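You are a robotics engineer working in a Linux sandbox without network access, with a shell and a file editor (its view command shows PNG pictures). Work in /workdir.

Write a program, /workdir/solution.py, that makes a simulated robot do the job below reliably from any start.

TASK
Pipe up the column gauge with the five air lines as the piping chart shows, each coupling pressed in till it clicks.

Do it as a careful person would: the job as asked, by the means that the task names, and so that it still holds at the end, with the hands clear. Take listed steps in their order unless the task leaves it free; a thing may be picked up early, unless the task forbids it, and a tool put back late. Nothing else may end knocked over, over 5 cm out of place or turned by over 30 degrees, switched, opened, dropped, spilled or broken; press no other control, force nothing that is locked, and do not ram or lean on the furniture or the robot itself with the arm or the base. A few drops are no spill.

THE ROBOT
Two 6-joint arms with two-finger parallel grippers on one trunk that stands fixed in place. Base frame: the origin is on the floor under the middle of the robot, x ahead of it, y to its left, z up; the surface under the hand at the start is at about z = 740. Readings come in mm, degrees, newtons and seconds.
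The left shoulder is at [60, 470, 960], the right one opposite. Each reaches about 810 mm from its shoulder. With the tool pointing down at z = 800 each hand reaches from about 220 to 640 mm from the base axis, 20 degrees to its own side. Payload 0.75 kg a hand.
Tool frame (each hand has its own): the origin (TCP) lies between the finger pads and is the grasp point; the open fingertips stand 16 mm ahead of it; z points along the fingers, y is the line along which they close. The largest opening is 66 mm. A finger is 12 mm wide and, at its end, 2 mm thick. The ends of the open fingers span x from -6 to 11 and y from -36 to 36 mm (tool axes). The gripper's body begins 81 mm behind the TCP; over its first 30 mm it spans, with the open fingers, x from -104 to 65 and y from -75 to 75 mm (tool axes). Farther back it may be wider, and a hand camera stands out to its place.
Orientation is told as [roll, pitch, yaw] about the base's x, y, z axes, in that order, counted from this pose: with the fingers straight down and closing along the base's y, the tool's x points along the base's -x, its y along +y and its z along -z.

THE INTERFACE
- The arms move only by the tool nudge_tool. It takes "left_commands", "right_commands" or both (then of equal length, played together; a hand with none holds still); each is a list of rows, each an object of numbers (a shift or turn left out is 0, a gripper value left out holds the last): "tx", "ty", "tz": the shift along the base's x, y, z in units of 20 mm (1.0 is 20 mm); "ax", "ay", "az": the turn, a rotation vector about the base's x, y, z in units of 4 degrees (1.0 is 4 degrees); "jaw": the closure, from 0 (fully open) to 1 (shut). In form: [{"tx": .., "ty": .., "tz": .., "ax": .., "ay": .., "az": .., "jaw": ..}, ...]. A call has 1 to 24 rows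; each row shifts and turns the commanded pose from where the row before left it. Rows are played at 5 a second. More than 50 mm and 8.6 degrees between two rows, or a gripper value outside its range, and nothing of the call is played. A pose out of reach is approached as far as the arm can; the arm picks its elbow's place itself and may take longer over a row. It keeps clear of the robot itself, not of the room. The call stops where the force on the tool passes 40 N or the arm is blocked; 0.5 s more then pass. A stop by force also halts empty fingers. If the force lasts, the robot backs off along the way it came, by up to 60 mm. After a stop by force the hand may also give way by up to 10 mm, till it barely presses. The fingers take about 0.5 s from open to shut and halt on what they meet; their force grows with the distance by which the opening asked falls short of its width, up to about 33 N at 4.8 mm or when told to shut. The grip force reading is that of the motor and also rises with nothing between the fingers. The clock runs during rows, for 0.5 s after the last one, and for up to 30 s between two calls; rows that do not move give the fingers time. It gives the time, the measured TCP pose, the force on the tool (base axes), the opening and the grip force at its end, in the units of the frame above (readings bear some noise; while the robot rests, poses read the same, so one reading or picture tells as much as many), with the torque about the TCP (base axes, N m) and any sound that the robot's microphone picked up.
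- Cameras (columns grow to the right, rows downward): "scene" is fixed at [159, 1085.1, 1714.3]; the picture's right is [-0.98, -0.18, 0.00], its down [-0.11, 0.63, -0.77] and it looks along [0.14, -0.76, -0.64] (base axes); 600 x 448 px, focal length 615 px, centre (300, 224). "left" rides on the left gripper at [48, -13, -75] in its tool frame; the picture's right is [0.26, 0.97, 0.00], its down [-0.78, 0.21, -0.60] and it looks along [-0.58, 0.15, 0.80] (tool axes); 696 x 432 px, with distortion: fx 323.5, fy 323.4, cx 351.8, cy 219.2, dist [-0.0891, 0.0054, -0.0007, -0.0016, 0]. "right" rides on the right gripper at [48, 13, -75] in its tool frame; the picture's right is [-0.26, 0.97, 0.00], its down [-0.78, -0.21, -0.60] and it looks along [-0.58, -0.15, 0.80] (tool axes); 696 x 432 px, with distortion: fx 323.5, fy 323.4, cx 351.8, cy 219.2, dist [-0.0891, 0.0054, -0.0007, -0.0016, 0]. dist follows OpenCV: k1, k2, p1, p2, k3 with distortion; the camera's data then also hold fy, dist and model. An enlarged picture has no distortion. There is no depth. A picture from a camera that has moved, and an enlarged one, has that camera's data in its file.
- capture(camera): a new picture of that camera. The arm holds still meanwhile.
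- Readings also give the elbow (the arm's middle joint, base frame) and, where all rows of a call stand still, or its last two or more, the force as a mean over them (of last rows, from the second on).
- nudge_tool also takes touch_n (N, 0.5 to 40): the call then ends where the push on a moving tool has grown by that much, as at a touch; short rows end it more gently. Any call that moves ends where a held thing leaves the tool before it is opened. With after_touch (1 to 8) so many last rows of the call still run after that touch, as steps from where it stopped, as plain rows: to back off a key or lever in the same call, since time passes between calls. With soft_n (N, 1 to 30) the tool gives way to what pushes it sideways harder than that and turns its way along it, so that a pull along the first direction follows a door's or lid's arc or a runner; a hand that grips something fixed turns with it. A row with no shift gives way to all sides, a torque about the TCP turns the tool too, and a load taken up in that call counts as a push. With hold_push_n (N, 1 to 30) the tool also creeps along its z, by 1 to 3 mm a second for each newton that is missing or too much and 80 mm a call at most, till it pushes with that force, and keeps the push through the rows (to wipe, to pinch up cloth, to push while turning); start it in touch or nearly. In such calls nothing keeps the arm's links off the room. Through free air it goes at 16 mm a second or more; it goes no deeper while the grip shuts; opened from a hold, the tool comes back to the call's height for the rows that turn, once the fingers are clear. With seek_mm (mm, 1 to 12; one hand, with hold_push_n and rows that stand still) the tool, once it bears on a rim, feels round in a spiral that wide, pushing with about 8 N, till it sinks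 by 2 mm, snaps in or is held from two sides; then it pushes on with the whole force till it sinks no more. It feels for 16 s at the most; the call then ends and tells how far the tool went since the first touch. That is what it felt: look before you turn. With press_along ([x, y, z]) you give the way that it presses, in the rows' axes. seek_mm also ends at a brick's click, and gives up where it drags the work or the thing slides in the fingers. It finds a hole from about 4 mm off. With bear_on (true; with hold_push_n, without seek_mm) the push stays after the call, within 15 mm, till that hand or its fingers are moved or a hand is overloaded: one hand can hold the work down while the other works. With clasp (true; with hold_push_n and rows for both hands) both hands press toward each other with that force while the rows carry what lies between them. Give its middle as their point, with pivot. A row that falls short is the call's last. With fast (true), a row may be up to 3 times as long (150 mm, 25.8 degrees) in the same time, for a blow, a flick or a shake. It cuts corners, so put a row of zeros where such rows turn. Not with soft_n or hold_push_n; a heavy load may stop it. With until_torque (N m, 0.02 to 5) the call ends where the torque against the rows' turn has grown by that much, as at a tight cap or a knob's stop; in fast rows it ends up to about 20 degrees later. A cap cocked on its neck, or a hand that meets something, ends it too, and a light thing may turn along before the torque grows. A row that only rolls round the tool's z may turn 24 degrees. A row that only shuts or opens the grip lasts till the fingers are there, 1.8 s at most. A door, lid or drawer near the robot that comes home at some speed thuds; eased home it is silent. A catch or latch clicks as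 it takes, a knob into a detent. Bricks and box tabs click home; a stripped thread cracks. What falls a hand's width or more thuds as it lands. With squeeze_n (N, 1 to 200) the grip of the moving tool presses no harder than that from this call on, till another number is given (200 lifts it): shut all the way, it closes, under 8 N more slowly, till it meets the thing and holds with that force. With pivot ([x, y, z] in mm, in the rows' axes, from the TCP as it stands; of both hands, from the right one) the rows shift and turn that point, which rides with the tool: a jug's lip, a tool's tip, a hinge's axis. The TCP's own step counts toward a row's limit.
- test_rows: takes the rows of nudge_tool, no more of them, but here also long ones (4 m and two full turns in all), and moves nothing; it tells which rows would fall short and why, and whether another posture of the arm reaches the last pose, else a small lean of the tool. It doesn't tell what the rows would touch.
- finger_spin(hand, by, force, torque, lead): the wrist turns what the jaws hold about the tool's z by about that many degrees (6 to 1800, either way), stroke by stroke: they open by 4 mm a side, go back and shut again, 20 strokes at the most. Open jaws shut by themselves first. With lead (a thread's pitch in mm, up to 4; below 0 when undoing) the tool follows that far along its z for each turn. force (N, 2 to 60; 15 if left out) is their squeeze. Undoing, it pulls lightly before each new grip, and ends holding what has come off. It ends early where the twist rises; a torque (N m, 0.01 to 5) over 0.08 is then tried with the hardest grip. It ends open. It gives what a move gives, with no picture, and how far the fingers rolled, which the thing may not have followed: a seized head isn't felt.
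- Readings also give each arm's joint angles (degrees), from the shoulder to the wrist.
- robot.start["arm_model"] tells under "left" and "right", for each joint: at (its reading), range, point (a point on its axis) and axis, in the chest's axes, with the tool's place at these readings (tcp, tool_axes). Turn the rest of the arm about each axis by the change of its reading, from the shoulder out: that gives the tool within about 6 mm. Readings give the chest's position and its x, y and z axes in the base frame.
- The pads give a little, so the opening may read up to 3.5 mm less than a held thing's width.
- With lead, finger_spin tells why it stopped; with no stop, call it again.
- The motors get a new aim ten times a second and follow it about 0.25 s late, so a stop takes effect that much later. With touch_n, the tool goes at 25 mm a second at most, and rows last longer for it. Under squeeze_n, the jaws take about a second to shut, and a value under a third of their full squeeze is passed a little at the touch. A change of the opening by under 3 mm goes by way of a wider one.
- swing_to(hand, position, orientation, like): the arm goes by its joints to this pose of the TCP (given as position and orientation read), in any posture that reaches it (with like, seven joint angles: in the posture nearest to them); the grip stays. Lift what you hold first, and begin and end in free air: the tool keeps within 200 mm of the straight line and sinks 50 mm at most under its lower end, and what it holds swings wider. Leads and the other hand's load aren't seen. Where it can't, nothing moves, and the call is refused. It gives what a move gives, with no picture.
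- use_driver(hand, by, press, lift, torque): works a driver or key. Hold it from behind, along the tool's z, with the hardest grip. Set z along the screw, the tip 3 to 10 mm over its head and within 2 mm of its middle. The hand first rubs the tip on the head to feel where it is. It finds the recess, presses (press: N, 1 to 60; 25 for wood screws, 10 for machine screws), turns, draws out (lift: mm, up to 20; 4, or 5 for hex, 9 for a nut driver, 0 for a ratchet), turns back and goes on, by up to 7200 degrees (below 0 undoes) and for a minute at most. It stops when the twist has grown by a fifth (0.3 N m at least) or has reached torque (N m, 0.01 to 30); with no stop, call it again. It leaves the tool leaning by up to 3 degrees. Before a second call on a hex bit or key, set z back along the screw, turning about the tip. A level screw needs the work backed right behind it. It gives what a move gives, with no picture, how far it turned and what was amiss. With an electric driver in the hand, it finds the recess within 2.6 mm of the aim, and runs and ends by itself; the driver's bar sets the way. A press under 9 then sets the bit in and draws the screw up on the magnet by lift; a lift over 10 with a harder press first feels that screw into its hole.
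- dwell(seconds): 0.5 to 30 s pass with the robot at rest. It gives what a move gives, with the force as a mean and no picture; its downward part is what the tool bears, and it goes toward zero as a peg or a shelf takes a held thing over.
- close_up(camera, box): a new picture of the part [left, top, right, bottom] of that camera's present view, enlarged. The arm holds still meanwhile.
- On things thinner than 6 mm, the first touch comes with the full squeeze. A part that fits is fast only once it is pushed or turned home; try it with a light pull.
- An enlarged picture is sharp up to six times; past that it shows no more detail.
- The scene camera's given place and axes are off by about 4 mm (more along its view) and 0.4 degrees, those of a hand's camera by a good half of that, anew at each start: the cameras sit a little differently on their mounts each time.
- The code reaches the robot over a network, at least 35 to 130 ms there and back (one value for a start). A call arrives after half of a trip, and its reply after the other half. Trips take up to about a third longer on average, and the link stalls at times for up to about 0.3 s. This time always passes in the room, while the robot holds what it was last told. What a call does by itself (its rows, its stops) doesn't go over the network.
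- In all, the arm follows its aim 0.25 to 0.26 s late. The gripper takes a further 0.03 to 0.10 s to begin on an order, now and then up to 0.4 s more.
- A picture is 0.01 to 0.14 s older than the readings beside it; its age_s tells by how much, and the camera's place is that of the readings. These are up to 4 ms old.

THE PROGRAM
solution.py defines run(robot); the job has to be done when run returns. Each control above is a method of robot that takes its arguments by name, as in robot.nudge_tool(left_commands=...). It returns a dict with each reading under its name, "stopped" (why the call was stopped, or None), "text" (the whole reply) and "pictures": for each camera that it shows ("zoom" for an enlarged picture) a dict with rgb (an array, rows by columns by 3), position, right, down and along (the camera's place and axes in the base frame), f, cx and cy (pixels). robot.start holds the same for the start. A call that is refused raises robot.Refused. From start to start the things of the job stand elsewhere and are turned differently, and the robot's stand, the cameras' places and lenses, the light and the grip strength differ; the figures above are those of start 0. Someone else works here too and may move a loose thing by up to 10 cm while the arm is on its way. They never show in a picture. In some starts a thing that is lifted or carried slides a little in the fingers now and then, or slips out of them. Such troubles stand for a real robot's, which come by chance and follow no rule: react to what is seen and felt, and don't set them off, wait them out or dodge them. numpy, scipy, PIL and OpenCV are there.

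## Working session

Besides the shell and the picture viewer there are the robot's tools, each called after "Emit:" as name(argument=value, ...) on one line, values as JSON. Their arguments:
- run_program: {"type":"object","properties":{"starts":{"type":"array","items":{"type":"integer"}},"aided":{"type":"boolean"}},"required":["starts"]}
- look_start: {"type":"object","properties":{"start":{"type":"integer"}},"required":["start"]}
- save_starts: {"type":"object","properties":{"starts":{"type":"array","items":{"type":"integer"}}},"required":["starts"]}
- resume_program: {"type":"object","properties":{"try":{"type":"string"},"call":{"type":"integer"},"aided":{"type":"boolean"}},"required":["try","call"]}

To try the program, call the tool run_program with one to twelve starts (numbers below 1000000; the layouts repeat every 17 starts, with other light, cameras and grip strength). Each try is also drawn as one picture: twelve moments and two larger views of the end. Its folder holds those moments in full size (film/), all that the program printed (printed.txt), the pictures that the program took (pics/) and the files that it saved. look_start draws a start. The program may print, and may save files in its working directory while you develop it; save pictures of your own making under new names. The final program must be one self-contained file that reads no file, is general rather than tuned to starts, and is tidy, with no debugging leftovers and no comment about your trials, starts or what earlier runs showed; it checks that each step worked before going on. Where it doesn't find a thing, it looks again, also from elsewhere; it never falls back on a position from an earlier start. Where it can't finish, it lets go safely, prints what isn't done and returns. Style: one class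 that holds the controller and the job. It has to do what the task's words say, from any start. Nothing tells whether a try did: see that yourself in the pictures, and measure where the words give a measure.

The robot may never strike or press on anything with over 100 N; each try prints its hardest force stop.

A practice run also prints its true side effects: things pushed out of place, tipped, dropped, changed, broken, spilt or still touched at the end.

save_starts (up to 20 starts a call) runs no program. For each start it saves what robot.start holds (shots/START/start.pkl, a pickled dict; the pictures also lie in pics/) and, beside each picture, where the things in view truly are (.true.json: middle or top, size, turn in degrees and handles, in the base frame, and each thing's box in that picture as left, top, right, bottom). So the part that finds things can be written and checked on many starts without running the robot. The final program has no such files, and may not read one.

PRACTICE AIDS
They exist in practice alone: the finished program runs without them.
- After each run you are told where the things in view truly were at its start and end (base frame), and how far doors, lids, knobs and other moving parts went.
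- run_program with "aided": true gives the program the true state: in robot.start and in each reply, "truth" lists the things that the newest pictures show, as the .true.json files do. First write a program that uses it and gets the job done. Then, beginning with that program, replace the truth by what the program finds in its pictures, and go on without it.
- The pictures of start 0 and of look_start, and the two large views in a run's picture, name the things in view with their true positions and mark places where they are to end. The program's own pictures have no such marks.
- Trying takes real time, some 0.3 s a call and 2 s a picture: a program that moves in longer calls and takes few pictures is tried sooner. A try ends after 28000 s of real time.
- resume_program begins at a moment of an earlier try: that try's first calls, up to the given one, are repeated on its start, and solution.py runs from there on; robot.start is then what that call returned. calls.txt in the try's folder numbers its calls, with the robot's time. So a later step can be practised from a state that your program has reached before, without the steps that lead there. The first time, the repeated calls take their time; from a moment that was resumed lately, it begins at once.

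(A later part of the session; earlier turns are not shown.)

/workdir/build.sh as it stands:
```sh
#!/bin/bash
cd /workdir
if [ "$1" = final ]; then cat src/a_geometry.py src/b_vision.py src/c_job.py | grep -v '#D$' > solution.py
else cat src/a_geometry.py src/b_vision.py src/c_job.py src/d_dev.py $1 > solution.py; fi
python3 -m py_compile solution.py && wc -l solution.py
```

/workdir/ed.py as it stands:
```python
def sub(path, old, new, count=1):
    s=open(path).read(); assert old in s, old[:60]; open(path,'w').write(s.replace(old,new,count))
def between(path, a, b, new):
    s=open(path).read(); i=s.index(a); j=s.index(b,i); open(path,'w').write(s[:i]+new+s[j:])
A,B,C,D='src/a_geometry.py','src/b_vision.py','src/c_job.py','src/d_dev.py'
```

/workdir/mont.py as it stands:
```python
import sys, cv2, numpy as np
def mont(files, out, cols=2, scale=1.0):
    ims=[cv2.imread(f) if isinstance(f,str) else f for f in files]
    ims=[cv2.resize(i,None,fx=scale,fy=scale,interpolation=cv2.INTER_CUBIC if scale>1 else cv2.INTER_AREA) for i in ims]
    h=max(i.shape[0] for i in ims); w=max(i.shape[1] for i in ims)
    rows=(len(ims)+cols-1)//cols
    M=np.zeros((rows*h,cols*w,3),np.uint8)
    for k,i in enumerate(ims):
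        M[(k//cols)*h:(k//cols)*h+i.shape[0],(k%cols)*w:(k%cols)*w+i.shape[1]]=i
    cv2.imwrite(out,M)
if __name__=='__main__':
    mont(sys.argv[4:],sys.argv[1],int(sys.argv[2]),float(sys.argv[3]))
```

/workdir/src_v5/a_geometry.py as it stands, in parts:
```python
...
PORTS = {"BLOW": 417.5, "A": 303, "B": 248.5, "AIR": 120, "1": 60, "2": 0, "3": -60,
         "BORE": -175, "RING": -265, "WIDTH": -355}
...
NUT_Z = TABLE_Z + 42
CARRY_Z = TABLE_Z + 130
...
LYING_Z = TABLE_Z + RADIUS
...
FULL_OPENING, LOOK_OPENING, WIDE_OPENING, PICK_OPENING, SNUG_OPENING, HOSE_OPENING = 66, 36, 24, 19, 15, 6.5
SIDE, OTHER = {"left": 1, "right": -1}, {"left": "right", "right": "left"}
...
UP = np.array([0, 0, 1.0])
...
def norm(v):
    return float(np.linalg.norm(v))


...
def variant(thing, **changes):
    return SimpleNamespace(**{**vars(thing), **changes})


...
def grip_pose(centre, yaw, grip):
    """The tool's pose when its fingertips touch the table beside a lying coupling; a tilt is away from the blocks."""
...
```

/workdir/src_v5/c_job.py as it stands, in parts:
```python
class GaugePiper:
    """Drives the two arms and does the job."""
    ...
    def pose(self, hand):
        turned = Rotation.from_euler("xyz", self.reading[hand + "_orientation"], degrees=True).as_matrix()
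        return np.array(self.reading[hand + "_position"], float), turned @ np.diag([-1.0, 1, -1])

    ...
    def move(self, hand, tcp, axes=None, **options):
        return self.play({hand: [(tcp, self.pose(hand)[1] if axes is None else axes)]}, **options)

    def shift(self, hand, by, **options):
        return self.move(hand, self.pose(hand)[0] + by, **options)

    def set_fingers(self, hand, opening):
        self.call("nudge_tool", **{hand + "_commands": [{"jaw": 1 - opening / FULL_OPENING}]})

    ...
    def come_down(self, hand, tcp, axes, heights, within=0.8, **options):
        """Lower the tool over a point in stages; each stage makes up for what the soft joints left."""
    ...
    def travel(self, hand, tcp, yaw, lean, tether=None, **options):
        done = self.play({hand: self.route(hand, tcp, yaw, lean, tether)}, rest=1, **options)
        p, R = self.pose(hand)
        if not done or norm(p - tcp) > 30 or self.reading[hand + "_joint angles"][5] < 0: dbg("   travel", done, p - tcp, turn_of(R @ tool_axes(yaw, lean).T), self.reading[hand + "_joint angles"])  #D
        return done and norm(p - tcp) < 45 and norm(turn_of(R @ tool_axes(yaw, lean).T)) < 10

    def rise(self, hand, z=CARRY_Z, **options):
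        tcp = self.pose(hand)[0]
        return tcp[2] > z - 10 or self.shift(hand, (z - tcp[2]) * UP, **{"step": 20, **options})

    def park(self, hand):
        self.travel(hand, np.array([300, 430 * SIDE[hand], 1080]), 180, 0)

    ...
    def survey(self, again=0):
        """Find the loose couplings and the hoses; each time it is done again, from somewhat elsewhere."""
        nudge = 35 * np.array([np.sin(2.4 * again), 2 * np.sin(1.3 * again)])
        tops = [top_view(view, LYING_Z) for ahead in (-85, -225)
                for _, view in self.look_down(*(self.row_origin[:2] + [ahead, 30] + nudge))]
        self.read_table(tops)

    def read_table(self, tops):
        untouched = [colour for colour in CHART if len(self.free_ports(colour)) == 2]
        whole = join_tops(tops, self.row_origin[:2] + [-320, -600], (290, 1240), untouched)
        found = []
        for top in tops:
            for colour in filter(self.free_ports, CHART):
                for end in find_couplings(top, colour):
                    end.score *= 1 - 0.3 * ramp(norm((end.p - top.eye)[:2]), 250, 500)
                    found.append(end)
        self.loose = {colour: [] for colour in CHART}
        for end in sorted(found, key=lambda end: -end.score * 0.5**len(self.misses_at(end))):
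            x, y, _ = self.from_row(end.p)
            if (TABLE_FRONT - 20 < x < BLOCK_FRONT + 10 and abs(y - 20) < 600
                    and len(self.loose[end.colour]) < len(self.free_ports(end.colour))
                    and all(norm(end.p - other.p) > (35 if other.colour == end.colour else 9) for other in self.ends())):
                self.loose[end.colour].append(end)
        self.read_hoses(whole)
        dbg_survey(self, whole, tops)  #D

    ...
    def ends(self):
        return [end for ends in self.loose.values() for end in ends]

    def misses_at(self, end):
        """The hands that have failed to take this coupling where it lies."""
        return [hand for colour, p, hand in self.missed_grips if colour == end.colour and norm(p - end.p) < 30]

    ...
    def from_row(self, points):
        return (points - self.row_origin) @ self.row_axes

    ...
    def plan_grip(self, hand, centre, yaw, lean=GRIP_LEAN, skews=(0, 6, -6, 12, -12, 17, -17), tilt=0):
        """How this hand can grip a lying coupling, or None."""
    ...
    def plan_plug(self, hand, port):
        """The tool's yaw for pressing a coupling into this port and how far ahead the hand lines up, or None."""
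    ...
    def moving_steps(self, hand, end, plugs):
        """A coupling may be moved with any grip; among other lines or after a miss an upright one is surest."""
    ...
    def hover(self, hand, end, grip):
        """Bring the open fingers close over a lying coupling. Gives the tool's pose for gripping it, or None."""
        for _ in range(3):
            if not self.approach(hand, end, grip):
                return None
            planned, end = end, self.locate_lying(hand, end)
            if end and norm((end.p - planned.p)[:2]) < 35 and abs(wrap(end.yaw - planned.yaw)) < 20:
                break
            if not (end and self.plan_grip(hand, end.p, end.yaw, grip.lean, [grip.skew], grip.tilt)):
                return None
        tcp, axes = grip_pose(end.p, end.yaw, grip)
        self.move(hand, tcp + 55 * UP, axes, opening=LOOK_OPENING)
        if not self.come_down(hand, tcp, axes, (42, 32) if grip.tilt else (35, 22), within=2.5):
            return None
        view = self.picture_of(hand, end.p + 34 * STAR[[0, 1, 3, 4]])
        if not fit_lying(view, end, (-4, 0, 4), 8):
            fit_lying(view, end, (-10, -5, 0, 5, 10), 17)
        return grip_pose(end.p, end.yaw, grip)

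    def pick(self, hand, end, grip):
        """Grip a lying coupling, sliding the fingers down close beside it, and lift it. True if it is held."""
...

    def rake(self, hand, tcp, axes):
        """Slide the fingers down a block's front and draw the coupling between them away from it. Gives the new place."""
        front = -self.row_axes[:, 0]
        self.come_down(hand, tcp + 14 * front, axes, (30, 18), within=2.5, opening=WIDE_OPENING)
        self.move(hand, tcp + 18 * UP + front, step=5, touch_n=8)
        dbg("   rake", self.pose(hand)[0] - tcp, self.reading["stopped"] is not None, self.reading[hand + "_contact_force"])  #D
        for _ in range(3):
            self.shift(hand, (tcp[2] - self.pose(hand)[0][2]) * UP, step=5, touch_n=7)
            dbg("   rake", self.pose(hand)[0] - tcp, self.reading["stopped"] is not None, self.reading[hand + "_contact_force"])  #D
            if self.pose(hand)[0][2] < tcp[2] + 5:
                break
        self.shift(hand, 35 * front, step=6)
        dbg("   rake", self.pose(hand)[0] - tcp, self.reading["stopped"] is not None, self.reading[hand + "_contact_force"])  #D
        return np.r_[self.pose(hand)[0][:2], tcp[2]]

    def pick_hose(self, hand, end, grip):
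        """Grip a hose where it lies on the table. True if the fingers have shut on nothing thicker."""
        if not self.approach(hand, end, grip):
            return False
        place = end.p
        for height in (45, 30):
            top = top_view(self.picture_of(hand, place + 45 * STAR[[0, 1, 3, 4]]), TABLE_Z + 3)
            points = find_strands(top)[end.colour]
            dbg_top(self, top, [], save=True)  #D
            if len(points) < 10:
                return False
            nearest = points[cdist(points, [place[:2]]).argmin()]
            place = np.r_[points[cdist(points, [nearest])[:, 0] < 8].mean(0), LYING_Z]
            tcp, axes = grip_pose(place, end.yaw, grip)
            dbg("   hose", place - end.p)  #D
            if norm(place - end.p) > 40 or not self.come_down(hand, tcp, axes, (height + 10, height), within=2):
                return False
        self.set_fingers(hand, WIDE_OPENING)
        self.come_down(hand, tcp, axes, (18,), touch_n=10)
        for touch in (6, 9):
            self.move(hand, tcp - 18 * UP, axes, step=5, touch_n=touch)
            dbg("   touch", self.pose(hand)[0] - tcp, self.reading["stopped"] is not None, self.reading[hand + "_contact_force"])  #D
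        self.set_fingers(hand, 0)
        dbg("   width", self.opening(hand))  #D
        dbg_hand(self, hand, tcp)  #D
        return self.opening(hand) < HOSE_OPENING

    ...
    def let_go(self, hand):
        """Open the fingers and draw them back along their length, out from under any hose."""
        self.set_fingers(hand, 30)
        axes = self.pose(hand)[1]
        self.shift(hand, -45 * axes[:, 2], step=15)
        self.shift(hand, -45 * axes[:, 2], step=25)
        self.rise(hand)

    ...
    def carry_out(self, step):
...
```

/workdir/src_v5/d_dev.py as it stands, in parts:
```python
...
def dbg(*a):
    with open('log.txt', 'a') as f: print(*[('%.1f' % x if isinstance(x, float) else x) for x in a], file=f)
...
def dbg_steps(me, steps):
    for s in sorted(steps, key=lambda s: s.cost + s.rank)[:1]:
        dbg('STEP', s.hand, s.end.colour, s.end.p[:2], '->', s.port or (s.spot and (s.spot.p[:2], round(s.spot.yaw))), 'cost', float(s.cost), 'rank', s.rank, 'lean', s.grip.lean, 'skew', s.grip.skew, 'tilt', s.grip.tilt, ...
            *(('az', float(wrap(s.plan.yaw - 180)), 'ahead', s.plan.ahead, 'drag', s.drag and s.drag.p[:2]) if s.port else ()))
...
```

```bash
cd /workdir; r=runs/036_start326; ls $r | tail -60 | tr '\n' ' '; python3 mont.py v/m2.jpg 1 1 $r/map769.jpg $r/map802.jpg $r/map838.jpg; python3 mont.py v/m.jpg 2 1 $(ls $r/fit8[0-5]*.jpg | head -4)
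```

```text
fit878.jpg fit882.jpg fit932.jpg fit937.jpg fit987.jpg fit991.jpg log.txt lost1022.jpg lost913.jpg lost968.jpg map022.jpg map086.jpg map1018.jpg map1037.jpg map1081.jpg map175.jpg map258.jpg map319.jpg map375.jpg map483.jpg map593.jpg map653.jpg map687.jpg map769.jpg map802.jpg map838.jpg map874.jpg map909.jpg map928.jpg map964.jpg map983.jpg pics printed.txt scene070.jpg scene159.jpg scene303.jpg scene467.jpg scene637.jpg solution.py state022.pkl state086.pkl state1018.pkl state1037.pkl state1081.pkl state175.pkl state258.pkl state319.pkl state375.pkl state483.pkl state593.pkl state653.pkl state687.pkl state769.pkl state802.pkl state838.pkl state874.pkl state909.pkl state928.pkl state964.pkl state983.pkl 
```

View /workdir/v/m2.jpg

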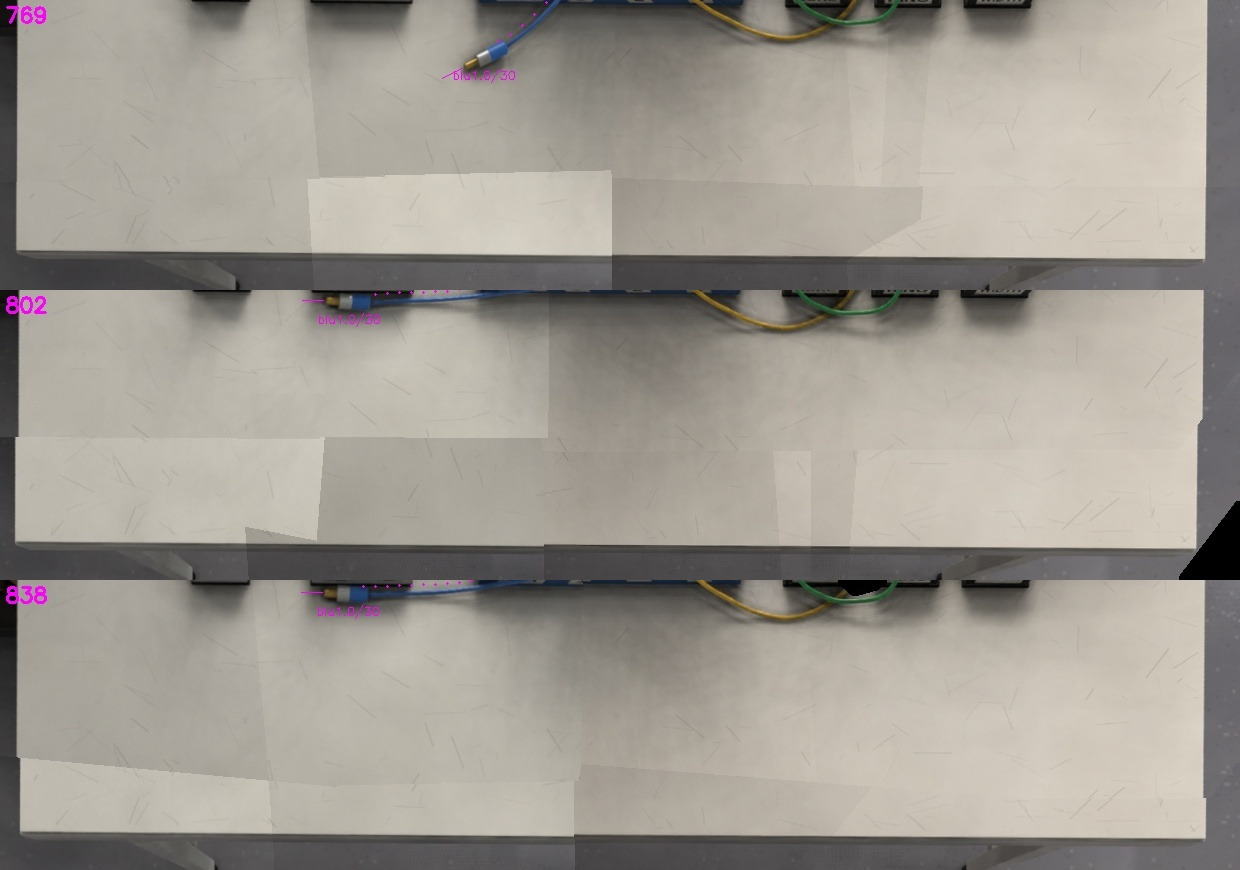

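View /workdir/v/m.jpg

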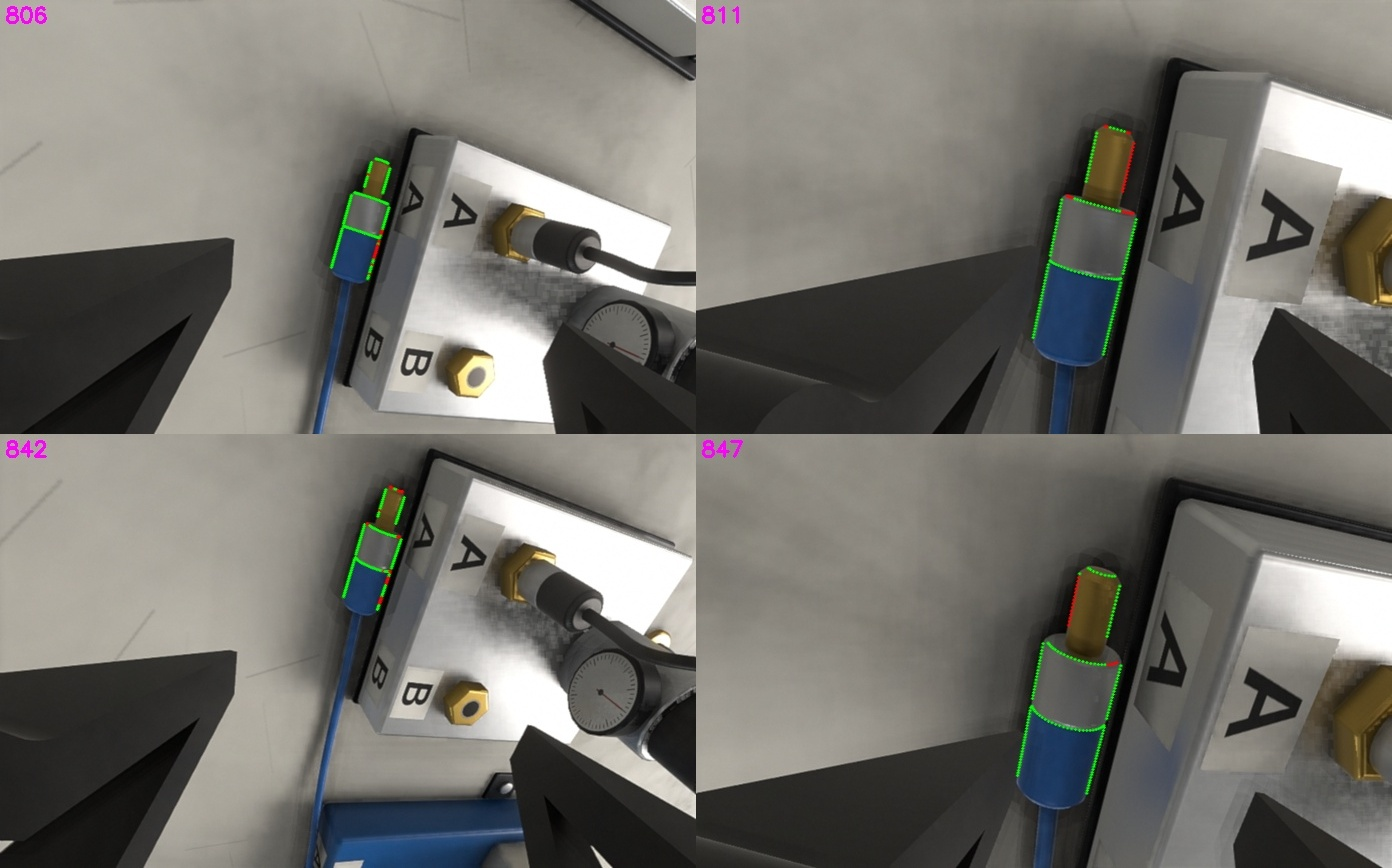

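View /workdir/runs/036_start326/film.png

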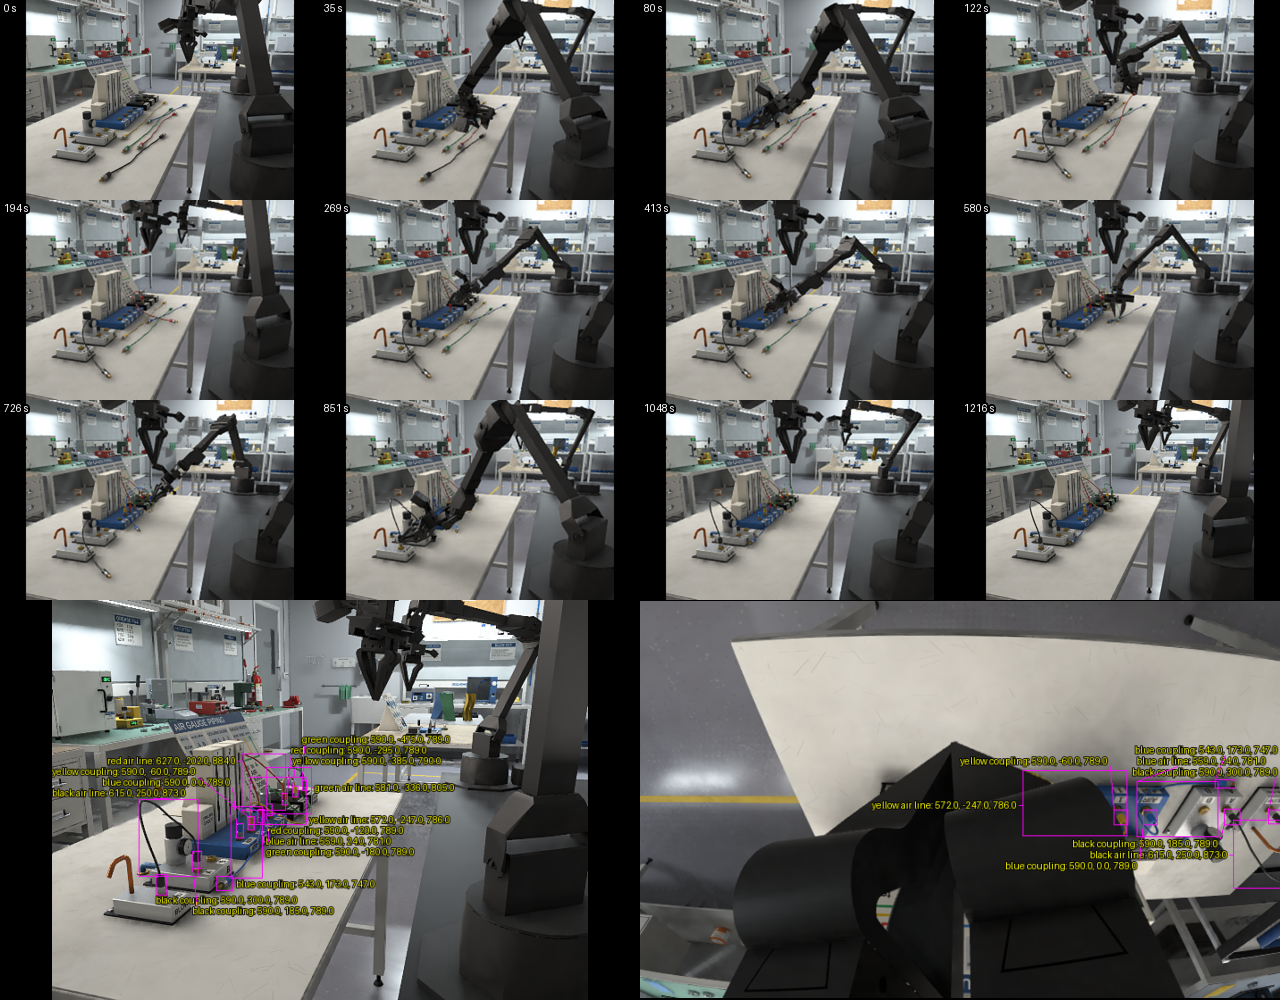

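```bash
cd /workdir; for f in $(grep -l "rake" runs/02[3-9]*/log.txt runs/03*/log.txt | grep -v 036_start326); do echo $f; grep -A3 "rake" $f | grep -E "rake|touch|width" | cut -c1-70 | head -16; done | head -90
```

```text
runs/025_start0/log.txt
   rake 1 [ 0.7  1.6 16.4] False
   rake [1.1 1.5 1.6] False
   touch [-3.4  0.1 -3.7] True [-1.1, 0.0, -0.3]
   width 12.6
runs/025_start12/log.txt
   rake 1 [ 0.9 -2.3 24. ] False
   rake 3 [-1.5 -2.  22.3] True
   rake 5 [-2.  -2.6 25. ] False
   rake 7 [-5.8 -2.8 25. ] False
   rake [-6.  -2.3  0.8] False
   touch [-3.8 -1.8 -3.6] False [-2.3, 2.9, 2.0]
   width 12.7
runs/025_start14/log.txt
   rake 1 [-0.5  0.6 19.8] False
   rake 3 [-1.6  3.1 23.2] False
   rake 5 [-3.7  1.3 24. ] False
   rake 7 [-3.3  3.3 25.7] False
   rake [-3.7  2.4  2.5] False
   touch [-2.6  0.4 -1.9] True [0.5, 1.1, 1.3]
   width 0.0
   rake 1 [ 2.1 -0.9 24. ] False
   rake 3 [-1.  -2.1 24. ] False
   rake 5 [-3.4 -1.2 24.5] False
   rake 7 [-5.3 -2.  22. ] False
   rake [-4.9 -2.3  2.9] False
   touch [-1.9 -1.5 -2.5] False [-0.5, 1.5, 1.5]
   width 0.0
   rake 1 [ 1.9 -0.7 24.9] True
   rake 3 [-0.7 -3.  23.6] False
runs/025_start2/log.txt
   rake 1 [ 1.8  3.4 26.6] True
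   rake 3 [-2.5  0.4 19.9] False
   rake 5 [-4.5  0.7 21.8] False
   rake 7 [-6.3  1.2 20.9] False
   rake [-7.7  0.5  1.9] True
   touch [-2.8  0.4  1. ] True [-2.2, 1.2, 2.4]
   width 12.6
   rake 1 [-0.7 -2.4 23.5] True
   rake 3 [-2.5 -1.9 23.8] False
   rake 5 [-3.9 -2.  23.3] False
   rake 7 [-3.9 -2.9 23.3] False
   rake [-3.9 -2.9 23.1] True
   touch [ 0.  -2.7  4.7] False [-1.2, 1.5, 1.6]
   touch [-0.1 -1.8 -2.1] False [-5.1, 1.0, 10.9]
   width 0.0
   rake 1 [ 3.2 -2.6 23.4] False
runs/028_start104/log.txt
   rake [-0.8 -1.1 18.6] False [-1.7, 1.9, 1.7]
   rake [-0.7 -0.8 17.4] True [-1.1, 1.2, -0.5]
   rake [-1.1 -1.2 16.1] True [-0.8, 0.5, -1.1]
   rake [-1.5 -1.2 15.6] True [-0.9, 0.5, -0.1]
   rake [-34.8   2.1  11.5] False [3.0, -2.5, -3.0]
   touch [ 1.8 -3.4  4.3] False [-0.4, -0.3, 0.9]
   touch [ 0.7 -2.2 -1.2] True [-1.1, -1.0, 4.9]
   width 0.0
   rake [-1.2 -1.3 18. ] False [-4.5, 1.4, 1.1]
   rake [-1.6 -1.6 15.4] True [-0.4, 0.3, -0.7]
   rake [-2.8 -2.4 12.9] True [-0.3, 0.0, -0.9]
   rake [-2.4 -2.6 10.9] True [2.0, -0.7, -0.7]
   rake [-34.9   0.7   9.6] False [2.1, -1.6, -2.6]
   touch [ 3.3 -2.9  4.5] False [0.4, -0.5, 1.5]
   touch [ 2.3 -2.4  0.4] True [0.2, 1.2, 2.7]
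   width 0.3
runs/028_start2/log.txt
   rake [-2.8 -0.6 16.7] False [-2.4, 1.5, 0.7]
   rake [-2.6 -0.3  7.8] True [-3.3, 0.6, 3.4]
   rake [-3.4 -0.8  5.8] True [-0.9, -0.2, -0.2]
   rake [-3.3 -0.7  5.8] False [-3.5, 1.3, 4.5]
   rake [-35.1   3.3  -2.7] False [2.4, -2.0, -2.4]
   touch [-1.5 -0.4 -3. ] False [1.7, -2.1, 1.0]
   width 12.1
   rake [ 3.1 -5.3 30.5] False [-2.1, 3.8, 0.6]
   rake [ 3.3 -6.2 23.2] True [-1.0, 0.8, 0.9]
   rake [ 3.4 -6.3 23.2] True [-1.2, 1.8, 0.8]
   rake [ 3.5 -6.4 23.2] True [0.0, 0.0, -0.4]
   rake [-31.   -3.2  13.8] False [4.1, -4.6, -1.5]
   touch [ 0.3 -2.1  9. ] False [-2.9, 4.6, 1.0]
   touch [ 0.  -1.6 -2.3] False [-5.4, 5.3, 5.7]
   width 0.0
runs/028_start46/log.txt
   rake [-1.7 -3.  17.7] False [-2.1, 3.7, 1.0]
   rake [-3.  -1.9  0.6] False [-3.6, 2.6, 2.9]
   rake [-25.5   0.5   0.1] False [7.7, -2.5, 4.9]
   touch [-2.6  0.5 -0.3] True [-1.0, -0.2, 2.4]
   width 12.2
runs/029_start104/log.txt
   rake [ 0.1 -0.4 20.7] False [-2.5, 2.5, 0.3]
   rake [-0.2  0.2  6.7] True [-3.0, 1.6, 4.4]
   rake [-0.2  0.1  6.5] True [-3.6, 1.2, 5.4]
```

```bash
cd /workdir; for d in runs/036_*; do f=$d/log.txt; echo "$d steps $(grep -c ^STEP $f) moves $(grep -c 'STEP.*array' $f) tops $(grep -c '   top' $f) collars $(grep -c '   collar' $f) sockets $(grep -c '   socket' $f) pulled $(grep -c pulled $f) again $(grep -c '   again' $f) swept $(grep -c swept $f) left $(grep -c 'left the tool' $f) reach $(grep -c REACH $f) travelF $(grep -c 'travel False' $f)"; done; grep -h "   collar" runs/036_*/log.txt | awk '{print $2}' | sort -n | head -12 | tr '\n' ' '; echo; grep -h "   nut" runs/036_*/log.txt | awk '{print $2}' | sort -n | head -22 | tr '\n' ' '; echo; grep -h "   held" runs/036_*/log.txt | awk '{print $2}' | sort -n | head -12 | tr '\n'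 ' '; echo; grep -h "^EYE" runs/036_*/log.txt | awk '{print $3}' | sort -n | head -5 | tr '\n' ' '
```

```text
runs/036_start318 steps 13 moves 3 tops 5 collars 5 sockets 5 pulled 0 again 0 swept 1 left 0 reach 0 travelF 0
runs/036_start319 steps 12 moves 2 tops 7 collars 7 sockets 7 pulled 0 again 0 swept 0 left 0 reach 0 travelF 0
runs/036_start320 steps 11 moves 1 tops 6 collars 6 sockets 7 pulled 1 again 0 swept 0 left 0 reach 0 travelF 0
runs/036_start321 steps 14 moves 4 tops 5 collars 5 sockets 5 pulled 0 again 0 swept 0 left 0 reach 0 travelF 0
runs/036_start322 steps 11 moves 1 tops 4 collars 4 sockets 4 pulled 0 again 0 swept 1 left 0 reach 0 travelF 0
runs/036_start323 steps 12 moves 2 tops 7 collars 7 sockets 7 pulled 0 again 0 swept 0 left 0 reach 0 travelF 0
runs/036_start324 steps 14 moves 4 tops 5 collars 5 sockets 5 pulled 0 again 0 swept 0 left 0 reach 0 travelF 0
runs/036_start325 steps 15 moves 4 tops 5 collars 5 sockets 5 pulled 1 again 0 swept 0 left 0 reach 0 travelF 0
runs/036_start326 steps 20 moves 11 tops 5 collars 5 sockets 5 pulled 1 again 0 swept 1 left 0 reach 0 travelF 0
runs/036_start327 steps 13 moves 2 tops 5 collars 5 sockets 5 pulled 0 again 0 swept 0 left 1 reach 0 travelF 0
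runs/036_start328 steps 20 moves 10 tops 4 collars 4 sockets 4 pulled 0 again 0 swept 0 left 0 reach 0 travelF 0
runs/036_start329 steps 15 moves 5 tops 2 collars 2 sockets 2 pulled 0 again 0 swept 0 left 1 reach 1 travelF 0
0.59 0.59 0.59 0.62 0.62 0.63 0.64 0.64 0.65 0.65 0.65 0.66 
0.17 0.23 0.24 0.26 0.27 0.28 0.30 0.30 0.30 0.34 0.38 0.40 0.40 0.49 0.55 0.56 0.56 0.62 0.63 0.63 0.63 0.65 
0.54 0.56 0.56 0.57 0.57 0.57 0.58 0.58 0.58 0.58 0.58 0.58 
0.89 0.92 0.94 0.94 0.95 
```

```bash
cd /workdir; ls -t x; cat x/e9.py; grep -E "^(SURVEY|STEP|  P)" runs/036_start328/log.txt | cut -c1-215 | sed -E 's/t=[0-9]+ real [0-9]+//'; grep -h "rake" runs/029_start*/log.txt | cut -c1-60
```

```text
e11.py
e10.py
e9.py
e7.py
e8.py
e6.py
e5.py
e4.py
e3.py
e2.py
e1.py


DEV.k = 0
def pipe_up(me):
    plugs = {(hand, port): me.plan_plug(hand, port) for hand in SIDE for port in PORTS}
    for hand, pickend, x in (('left', max, -49), ('left', max, -47)):
        me.survey()
        end = pickend(me.loose['yellow'], key=lambda e: e.p[1])
        grip = me.plan_grip(hand, end.p, end.yaw) or me.plan_grip(hand, end.p, end.yaw, 0)
        me.park(OTHER[hand])
        if not grip or not me.pick(hand, end, grip): dbg('no pick'); me.let_go(hand); continue
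        names = ('3',) if hand == 'right' else ('A',) if x == -49 else ('AIR',)
        y = min((PORTS[n] for n in names), key=lambda y: abs(y - me.from_row(end.p)[1]))
        spot = me.row_origin + me.row_axes @ [x, y, LYING_Z - NUT_Z]; yaw = 90 * SIDE[hand]
        tcp, axes = grip_pose(spot, yaw, variant(grip, tilt=20))
        me.travel(hand, np.r_[tcp[:2] - [70, 0], CARRY_Z], yaw + grip.skew, grip.lean)
        me.move(hand, tcp + [-25, 0, 50], axes, step=20); me.move(hand, tcp + [-25, 0, 8], axes, step=10); me.move(hand, tcp + [22, 0, 8], axes, step=5, touch_n=6)
        me.shift(hand, [-1, 0, -14], step=5, touch_n=6); me.set_fingers(hand, 18); me.shift(hand, -60 * axes[:, 2], step=10); me.rise(hand)
        for _ in range(2):
            me.survey()
            end = min(me.ends(), key=lambda e: norm(e.p - spot)); dbg('NEAR', me.from_row(end.p), end.yaw)
            steps = [s for h in SIDE for s in me.moving_steps(h, end, plugs)]
            if not steps: dbg('no steps'); continue
            dbg_steps(me, steps); n = len(me.missed_grips)
            me.carry_out(min(steps, key=lambda s: s.cost + s.rank))
            if n == len(me.missed_grips): break
GaugePiper.pipe_up = pipe_up
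SURVEY call 22  bla(333,128,-96 s1.00 c30) bla(378,462,81 s0.96 c30) blu(301,-361,-94 s1.00 c30) blu(332,-1,85 s0.95 c30) yel(478,254,86 s1.00 c30) yel(442,-304,-94 s1.00 c30) red(386,-252,-100 s0.96 c30
STEP left black [333.1 127.6] -> A cost 2.5 rank 10.0 lean 33 skew 0 tilt 0 tail 0 az 10.1 ahead 130 drag None
SURVEY call 83  bla(372,443,157 s1.00 c30) blu(302,-363,-95 s1.00 c30) blu(333,-1,85 s0.96 c30) yel(479,255,86 s1.00 c30) yel(442,-308,-93 s1.00 c30) red(356,30,6 s0.96 c26) red(386,-253,-100 s0.96 c30)
STEP left yellow [478.7 254.7] -> 1 cost 4.5 rank 27.6 lean 33 skew 0 tilt 0 tail 0 az 0.1 ahead 130 drag None
SURVEY call 170  bla(371,443,157 s1.00 c30) blu(303,-364,-95 s1.00 c30) blu(333,-2,85 s0.96 c30) yel(441,-292,-86 s1.00 c30) red(357,31,5 s0.96 c28) red(387,-254,-100 s0.96 c30) gre(444,327,83 s0.94 c3
STEP left black [371.4 443.2] -> BLOW cost 18.5 rank 0 lean 33 skew -17 tilt 0 tail 0 az 20.1 ahead 130 drag None
SURVEY call 257  blu(303,-364,-94 s1.00 c30) blu(333,-2,85 s0.96 c30) yel(441,-292,-86 s1.00 c30) red(386,-253,-100 s0.97 c30) red(356,30,5 s0.96 c27) gre(444,327,83 s0.92 c30) gre(427,-209,-64 s0.61 c
STEP right yellow [ 441.3 -291.8] -> RING cost 0.8 rank 54 lean 33 skew 0 tilt 0 tail 0 az -9.9 ahead 130 drag None
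SURVEY call 317  blu(301,-365,-94 s1.00 c30) blu(331,-3,85 s0.96 c30) red(386,-253,-100 s0.97 c30) red(356,30,5 s0.96 c12) gre(422,-208,-69 s0.99 c19) gre(442,327,83 s0.93 c30) red>blu red>gre gre>red
STEP right red [ 385.7 -253. ] -> BORE cost 0.4 rank 60.2 lean 33 skew 0 tilt 0 tail 0 az -4.9 ahead 130 drag None
SURVEY call 370  blu(305,-362,-94 s1.00 c30) blu(349,-7,81 s0.99 c30) red(353,81,141 s1.00 c30) gre(494,-225,-108 s0.99 c30) gre(447,296,80 s0.92 c30) red>gre gre>red
STEP right blue [348.9  -7.4] -> (array([337.5, 129. ]), 86) cost 47.4 rank 0.0 lean 33 skew 0 tilt 0 tail 0
SURVEY call 404  blu(340,137,86 s1.00 c30) blu(322,-228,-98 s1.00 c30) red(343,89,140 s0.77 c10) gre(500,-221,-102 s1.00 c30) gre(448,300,79 s0.96 c30) red>gre gre>red
STEP left blue [339.9 136.6] -> B cost 19.8 rank 10.0 lean 33 skew 0 tilt 0 tail 0 az 5.1 ahead 130 drag [406.9 369.1]
SURVEY call 463  blu(370,150,178 s1.00 c29) red(379,106,126 s0.99 c30) gre(502,-224,-102 s1.00 c30) gre(454,294,77 s0.90 c30) blu>gre red>gre gre>red
STEP left blue [369.6 150.4] -> (array([337.6,  89. ]), -146) cost 46.2 rank 0.0 lean 18 skew 0 tilt 0 tail 0
SURVEY call 496  blu(341,94,178 s0.96 c30) red(383,118,125 s0.59 c13) gre(494,-217,-103 s1.00 c30) gre(447,300,77 s1.00 c30) blu>red blu>gre red>gre gre>red
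STEP left blue [340.6  94.5] -> AIR cost 0.0 rank 0 lean 33 skew 0 tilt 0 tail 0 az 0.1 ahead 130 drag None
SURVEY call 583  red(388,111,122 s0.99 c29) gre(502,-223,-102 s1.00 c30) gre(454,294,76 s0.91 c30) red>gre gre>red
STEP left green [454.2 294.4] -> (array([407.1, 289.1]), 100) cost 63.4 rank 22.5 lean 33 skew 0 tilt 0 tail 0
SURVEY call 616  red(385,118,121 s0.96 c16) gre(505,-219,-97 s1.00 c30) gre(403,300,105 s0.96 c30) red>gre gre>red
STEP left red [385.1 118.1] -> (array([302.7,   8.9]), 170) cost 54.2 rank 40.0 lean 18 skew 0 tilt 0 tail 0
SURVEY call 650  red(315,13,-177 s1.00 c30) gre(505,-216,-99 s1.00 c3) gre(409,296,100 s0.89 c30) red>gre gre>red
STEP right red [315.5  12.7] -> (array([337.8, -31. ]), 142) cost 45.9 rank 55.0 lean 0 skew 0 tilt 0 tail 0
SURVEY call 684  red(323,-32,177 s0.97 c30) gre(505,-219,-100 s1.00 c30) gre(412,282,90 s1.00 c30) red>gre
STEP right red [323.2 -31.8] -> 2 cost 12.0 rank 18 lean 33 skew -12 tilt 0 tail 0 az 0.1 ahead 130 drag None
SURVEY call 742  gre(506,-214,-100 s1.00 c30) gre(412,287,87 s0.90 c30)
STEP left green [411.9 287.2] -> (array([337.1, 289. ]), 108) cost 64.5 rank 15.0 lean 33 skew 0 tilt 0 tail 0
SURVEY call 776  gre(504,-204,-99 s1.00 c30) gre(337,289,115 s0.97 c30)
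STEP left green [337.2 288.7] -> (array([372. , 329.1]), 104) cost 64.7 rank 30.0 lean 33 skew 0 tilt 0 tail 0
SURVEY call 809  gre(375,333,110 s1.00 c30) gre(506,-176,-95 s0.99 c30)
STEP left green [375.3 332.9] -> (array([406.9, 369.1]), 100) cost 65.3 rank 45.0 lean 33 skew 0 tilt 0 tail 0
SURVEY call 843  gre(411,367,107 s1.00 c30) gre(506,-159,-95 s1.00 c30)
STEP right green [ 506.3 -158.6] -> (array([ 443.3, -230.8]), -87) cost 66.2 rank 60.0 lean 18 skew 0 tilt 20 tail 0
SURVEY call 879  gre(397,273,107 s1.00 c30) gre(456,-231,-116 s0.88 c30)
STEP right green [ 455.7 -230.5] -> WIDTH cost 36.4 rank 20.6 lean 33 skew 17 tilt 0 tail 0 az -14.9 ahead 130 drag [ 374.  -510.9]
SURVEY call 957  gre(493,16,98 s0.90 c21)
STEP left green [492.8  15.8] -> (array([372.7,   9.1]), 115) cost 66.5 rank 0.0 lean -15 skew 0 tilt 20 tail 0
SURVEY call 994  gre(386,15,145 s1.00 c30)
STEP right green [385.7  15. ] -> 3 cost 17.8 rank 0 lean 33 skew -17 tilt 0 tail 0 az 0.1 ahead 130 drag None
SURVEY call 1058 
   rake [ 0.1 -0.4 20.7] False [-2.5, 2.5, 0.3]
   rake [-0.2  0.2  6.7] True [-3.0, 1.6, 4.4]
   rake [-0.2  0.1  6.5] True [-3.6, 1.2, 5.4]
   rake [-0.2  0.1  6.5] False [-6.0, 1.9, 7.6]
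   rake [-29.9   2.4  -1.3] False [4.0, -1.8, 0.7]
   rake [-1.7  0.6 23.3] False [-1.7, 2.7, 1.7]
   rake [-1.2  0.7  0.4] False [-3.0, 2.7, 1.3]
   rake [-22.4   6.9  -1.4] False [5.4, -3.0, 3.8]
   rake [-0.1 -2.6 21.4] False [-2.6, 2.1, 0.5]
   rake [-1.3 -1.6 11. ] True [-2.7, 1.2, 3.7]
   rake [-1.6 -1.6 10.7] True [-1.3, 1.3, 1.1]
   rake [-1.6 -1.7 10.6] True [-2.9, 1.5, 2.0]
   rake [-34.    1.    5.8] False [2.7, -2.2, -3.4]
   rake [-3.6  0.9 15.6] False [-2.5, 1.5, 1.5]
   rake [-3.1  1.   1. ] False [-1.0, 0.4, 2.0]
   rake [-29.    2.4  -0.1] False [6.2, -1.2, 2.7]
   rake [-1.1 -5.1 27.6] False [-0.9, 2.2, -0.4]
   rake [ 0.7 -7.1 10.1] False [-2.4, 3.4, 5.8]
   rake [ 3.3 -9.  10.4] True [2.0, -2.0, 4.1]
   rake [ 3.7 -9.3 10.6] True [0.1, -1.8, 1.9]
   rake [-32.   -5.9   1.1] False [2.8, -4.6, -1.6]
```

```bash
cd /workdir; cat > p_tmp.py <<'EOF'
from ed import *
between(C, "    def rake(self", "    def pick_hose(", '''    def rake(self, hand, tcp, axes):
        """Slide the fingers down a block's front and draw the coupling between them away from it. Gives the new place."""
        front = -self.row_axes[:, 0]
        self.come_down(hand, tcp + 14 * front, axes, (30, 20), within=2.5, opening=WIDE_OPENING)
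        for ahead, height in ((10, 15), (7, 13), (4, 12), (2, 11)):
            free = self.move(hand, tcp + ahead * front + height * UP, touch_n=8)
            dbg("   rake in", self.pose(hand)[0] - tcp, free, self.reading[hand + "_contact_force"])  #D
            if not free:
                break
        for touch in (7, 10, 13):
            self.shift(hand, (tcp[2] - 2 - self.pose(hand)[0][2]) * UP, step=5, touch_n=touch)
            dbg("   rake down", self.pose(hand)[0] - tcp, self.reading["stopped"] is None, self.reading[hand + "_contact_force"])  #D
            if self.pose(hand)[0][2] < tcp[2] + 4:
                break
        self.shift(hand, 35 * front, step=6)
        dbg("   rake out", self.pose(hand)[0] - tcp, self.reading[hand + "_contact_force"])  #D
        return np.r_[self.pose(hand)[0][:2], tcp[2]]

''')
sub(C, """        if not self.come_down(hand, tcp, axes, (42, 32) if grip.tilt else (35, 22), within=2.5):
            return None
""", """        self.come_down(hand, tcp, axes, (42, 32) if grip.tilt else (35, 22), within=2.5, touch_n=18)
        if self.reading["stopped"]: dbg("   hover touch", self.pose(hand)[0] - tcp, self.reading[hand + "_contact_force"])  #D
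        if norm((self.pose(hand)[0] - tcp)[:2]) > 12:
            return None
""")
sub(C, "key=lambda end: -end.score * 0.5**len(self.misses_at(end))):", "key=lambda end: -end.score * (1 if end.score > 0.8 else 0.5**len(self.misses_at(end)))):")
EOF
python3 p_tmp.py; rm p_tmp.py
cat > x/e12.py <<'EOF'


def pipe_up(me):
    plugs = {(hand, port): me.plan_plug(hand, port) for hand in SIDE for port in PORTS}
    for hand, pickend, name in (('left', max, 'A'), ('left', max, 'AIR'), ('right', min, 'BORE'), ('right', min, '3')):
        me.survey()
        end = pickend(me.loose['yellow'], key=lambda e: e.p[1])
        grip = me.plan_grip(hand, end.p, end.yaw) or me.plan_grip(hand, end.p, end.yaw, 0)
        me.park(OTHER[hand])
        if not grip or not me.pick(hand, end, grip): dbg('no pick'); me.let_go(hand); continue
        spot = me.row_origin + me.row_axes @ [-48, PORTS[name], LYING_Z - NUT_Z]; yaw = 90 * SIDE[hand]
        tcp, axes = grip_pose(spot, yaw, variant(grip, tilt=20))
        me.travel(hand, np.r_[tcp[:2] - [70, 0], CARRY_Z], yaw + grip.skew, grip.lean)
        me.move(hand, tcp + [-25, 0, 50], axes, step=20); me.move(hand, tcp + [-25, 0, 8], axes, step=10); me.move(hand, tcp + [22, 0, 3], axes, step=5, touch_n=6)
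        me.shift(hand, [-1, 0, -14], step=5, touch_n=6); me.set_fingers(hand, 18); me.shift(hand, -60 * axes[:, 2], step=10); me.rise(hand)
        for _ in range(2):
            me.survey()
            end = min(me.ends(), key=lambda e: norm(e.p - spot)); dbg('NEAR', name, me.from_row(end.p), end.yaw)
            steps = [s for h in SIDE for s in me.moving_steps(h, end, plugs)]
            if not steps: dbg('no steps'); continue
            dbg_steps(me, steps); n = len(me.missed_grips)
            me.carry_out(min(steps, key=lambda s: s.cost + s.rank)); me.moves['yellow'] = []
            if n == len(me.missed_grips): break
GaugePiper.pipe_up = pipe_up
EOF
./build.sh x/e12.py
```

```text
1746 solution.py
```

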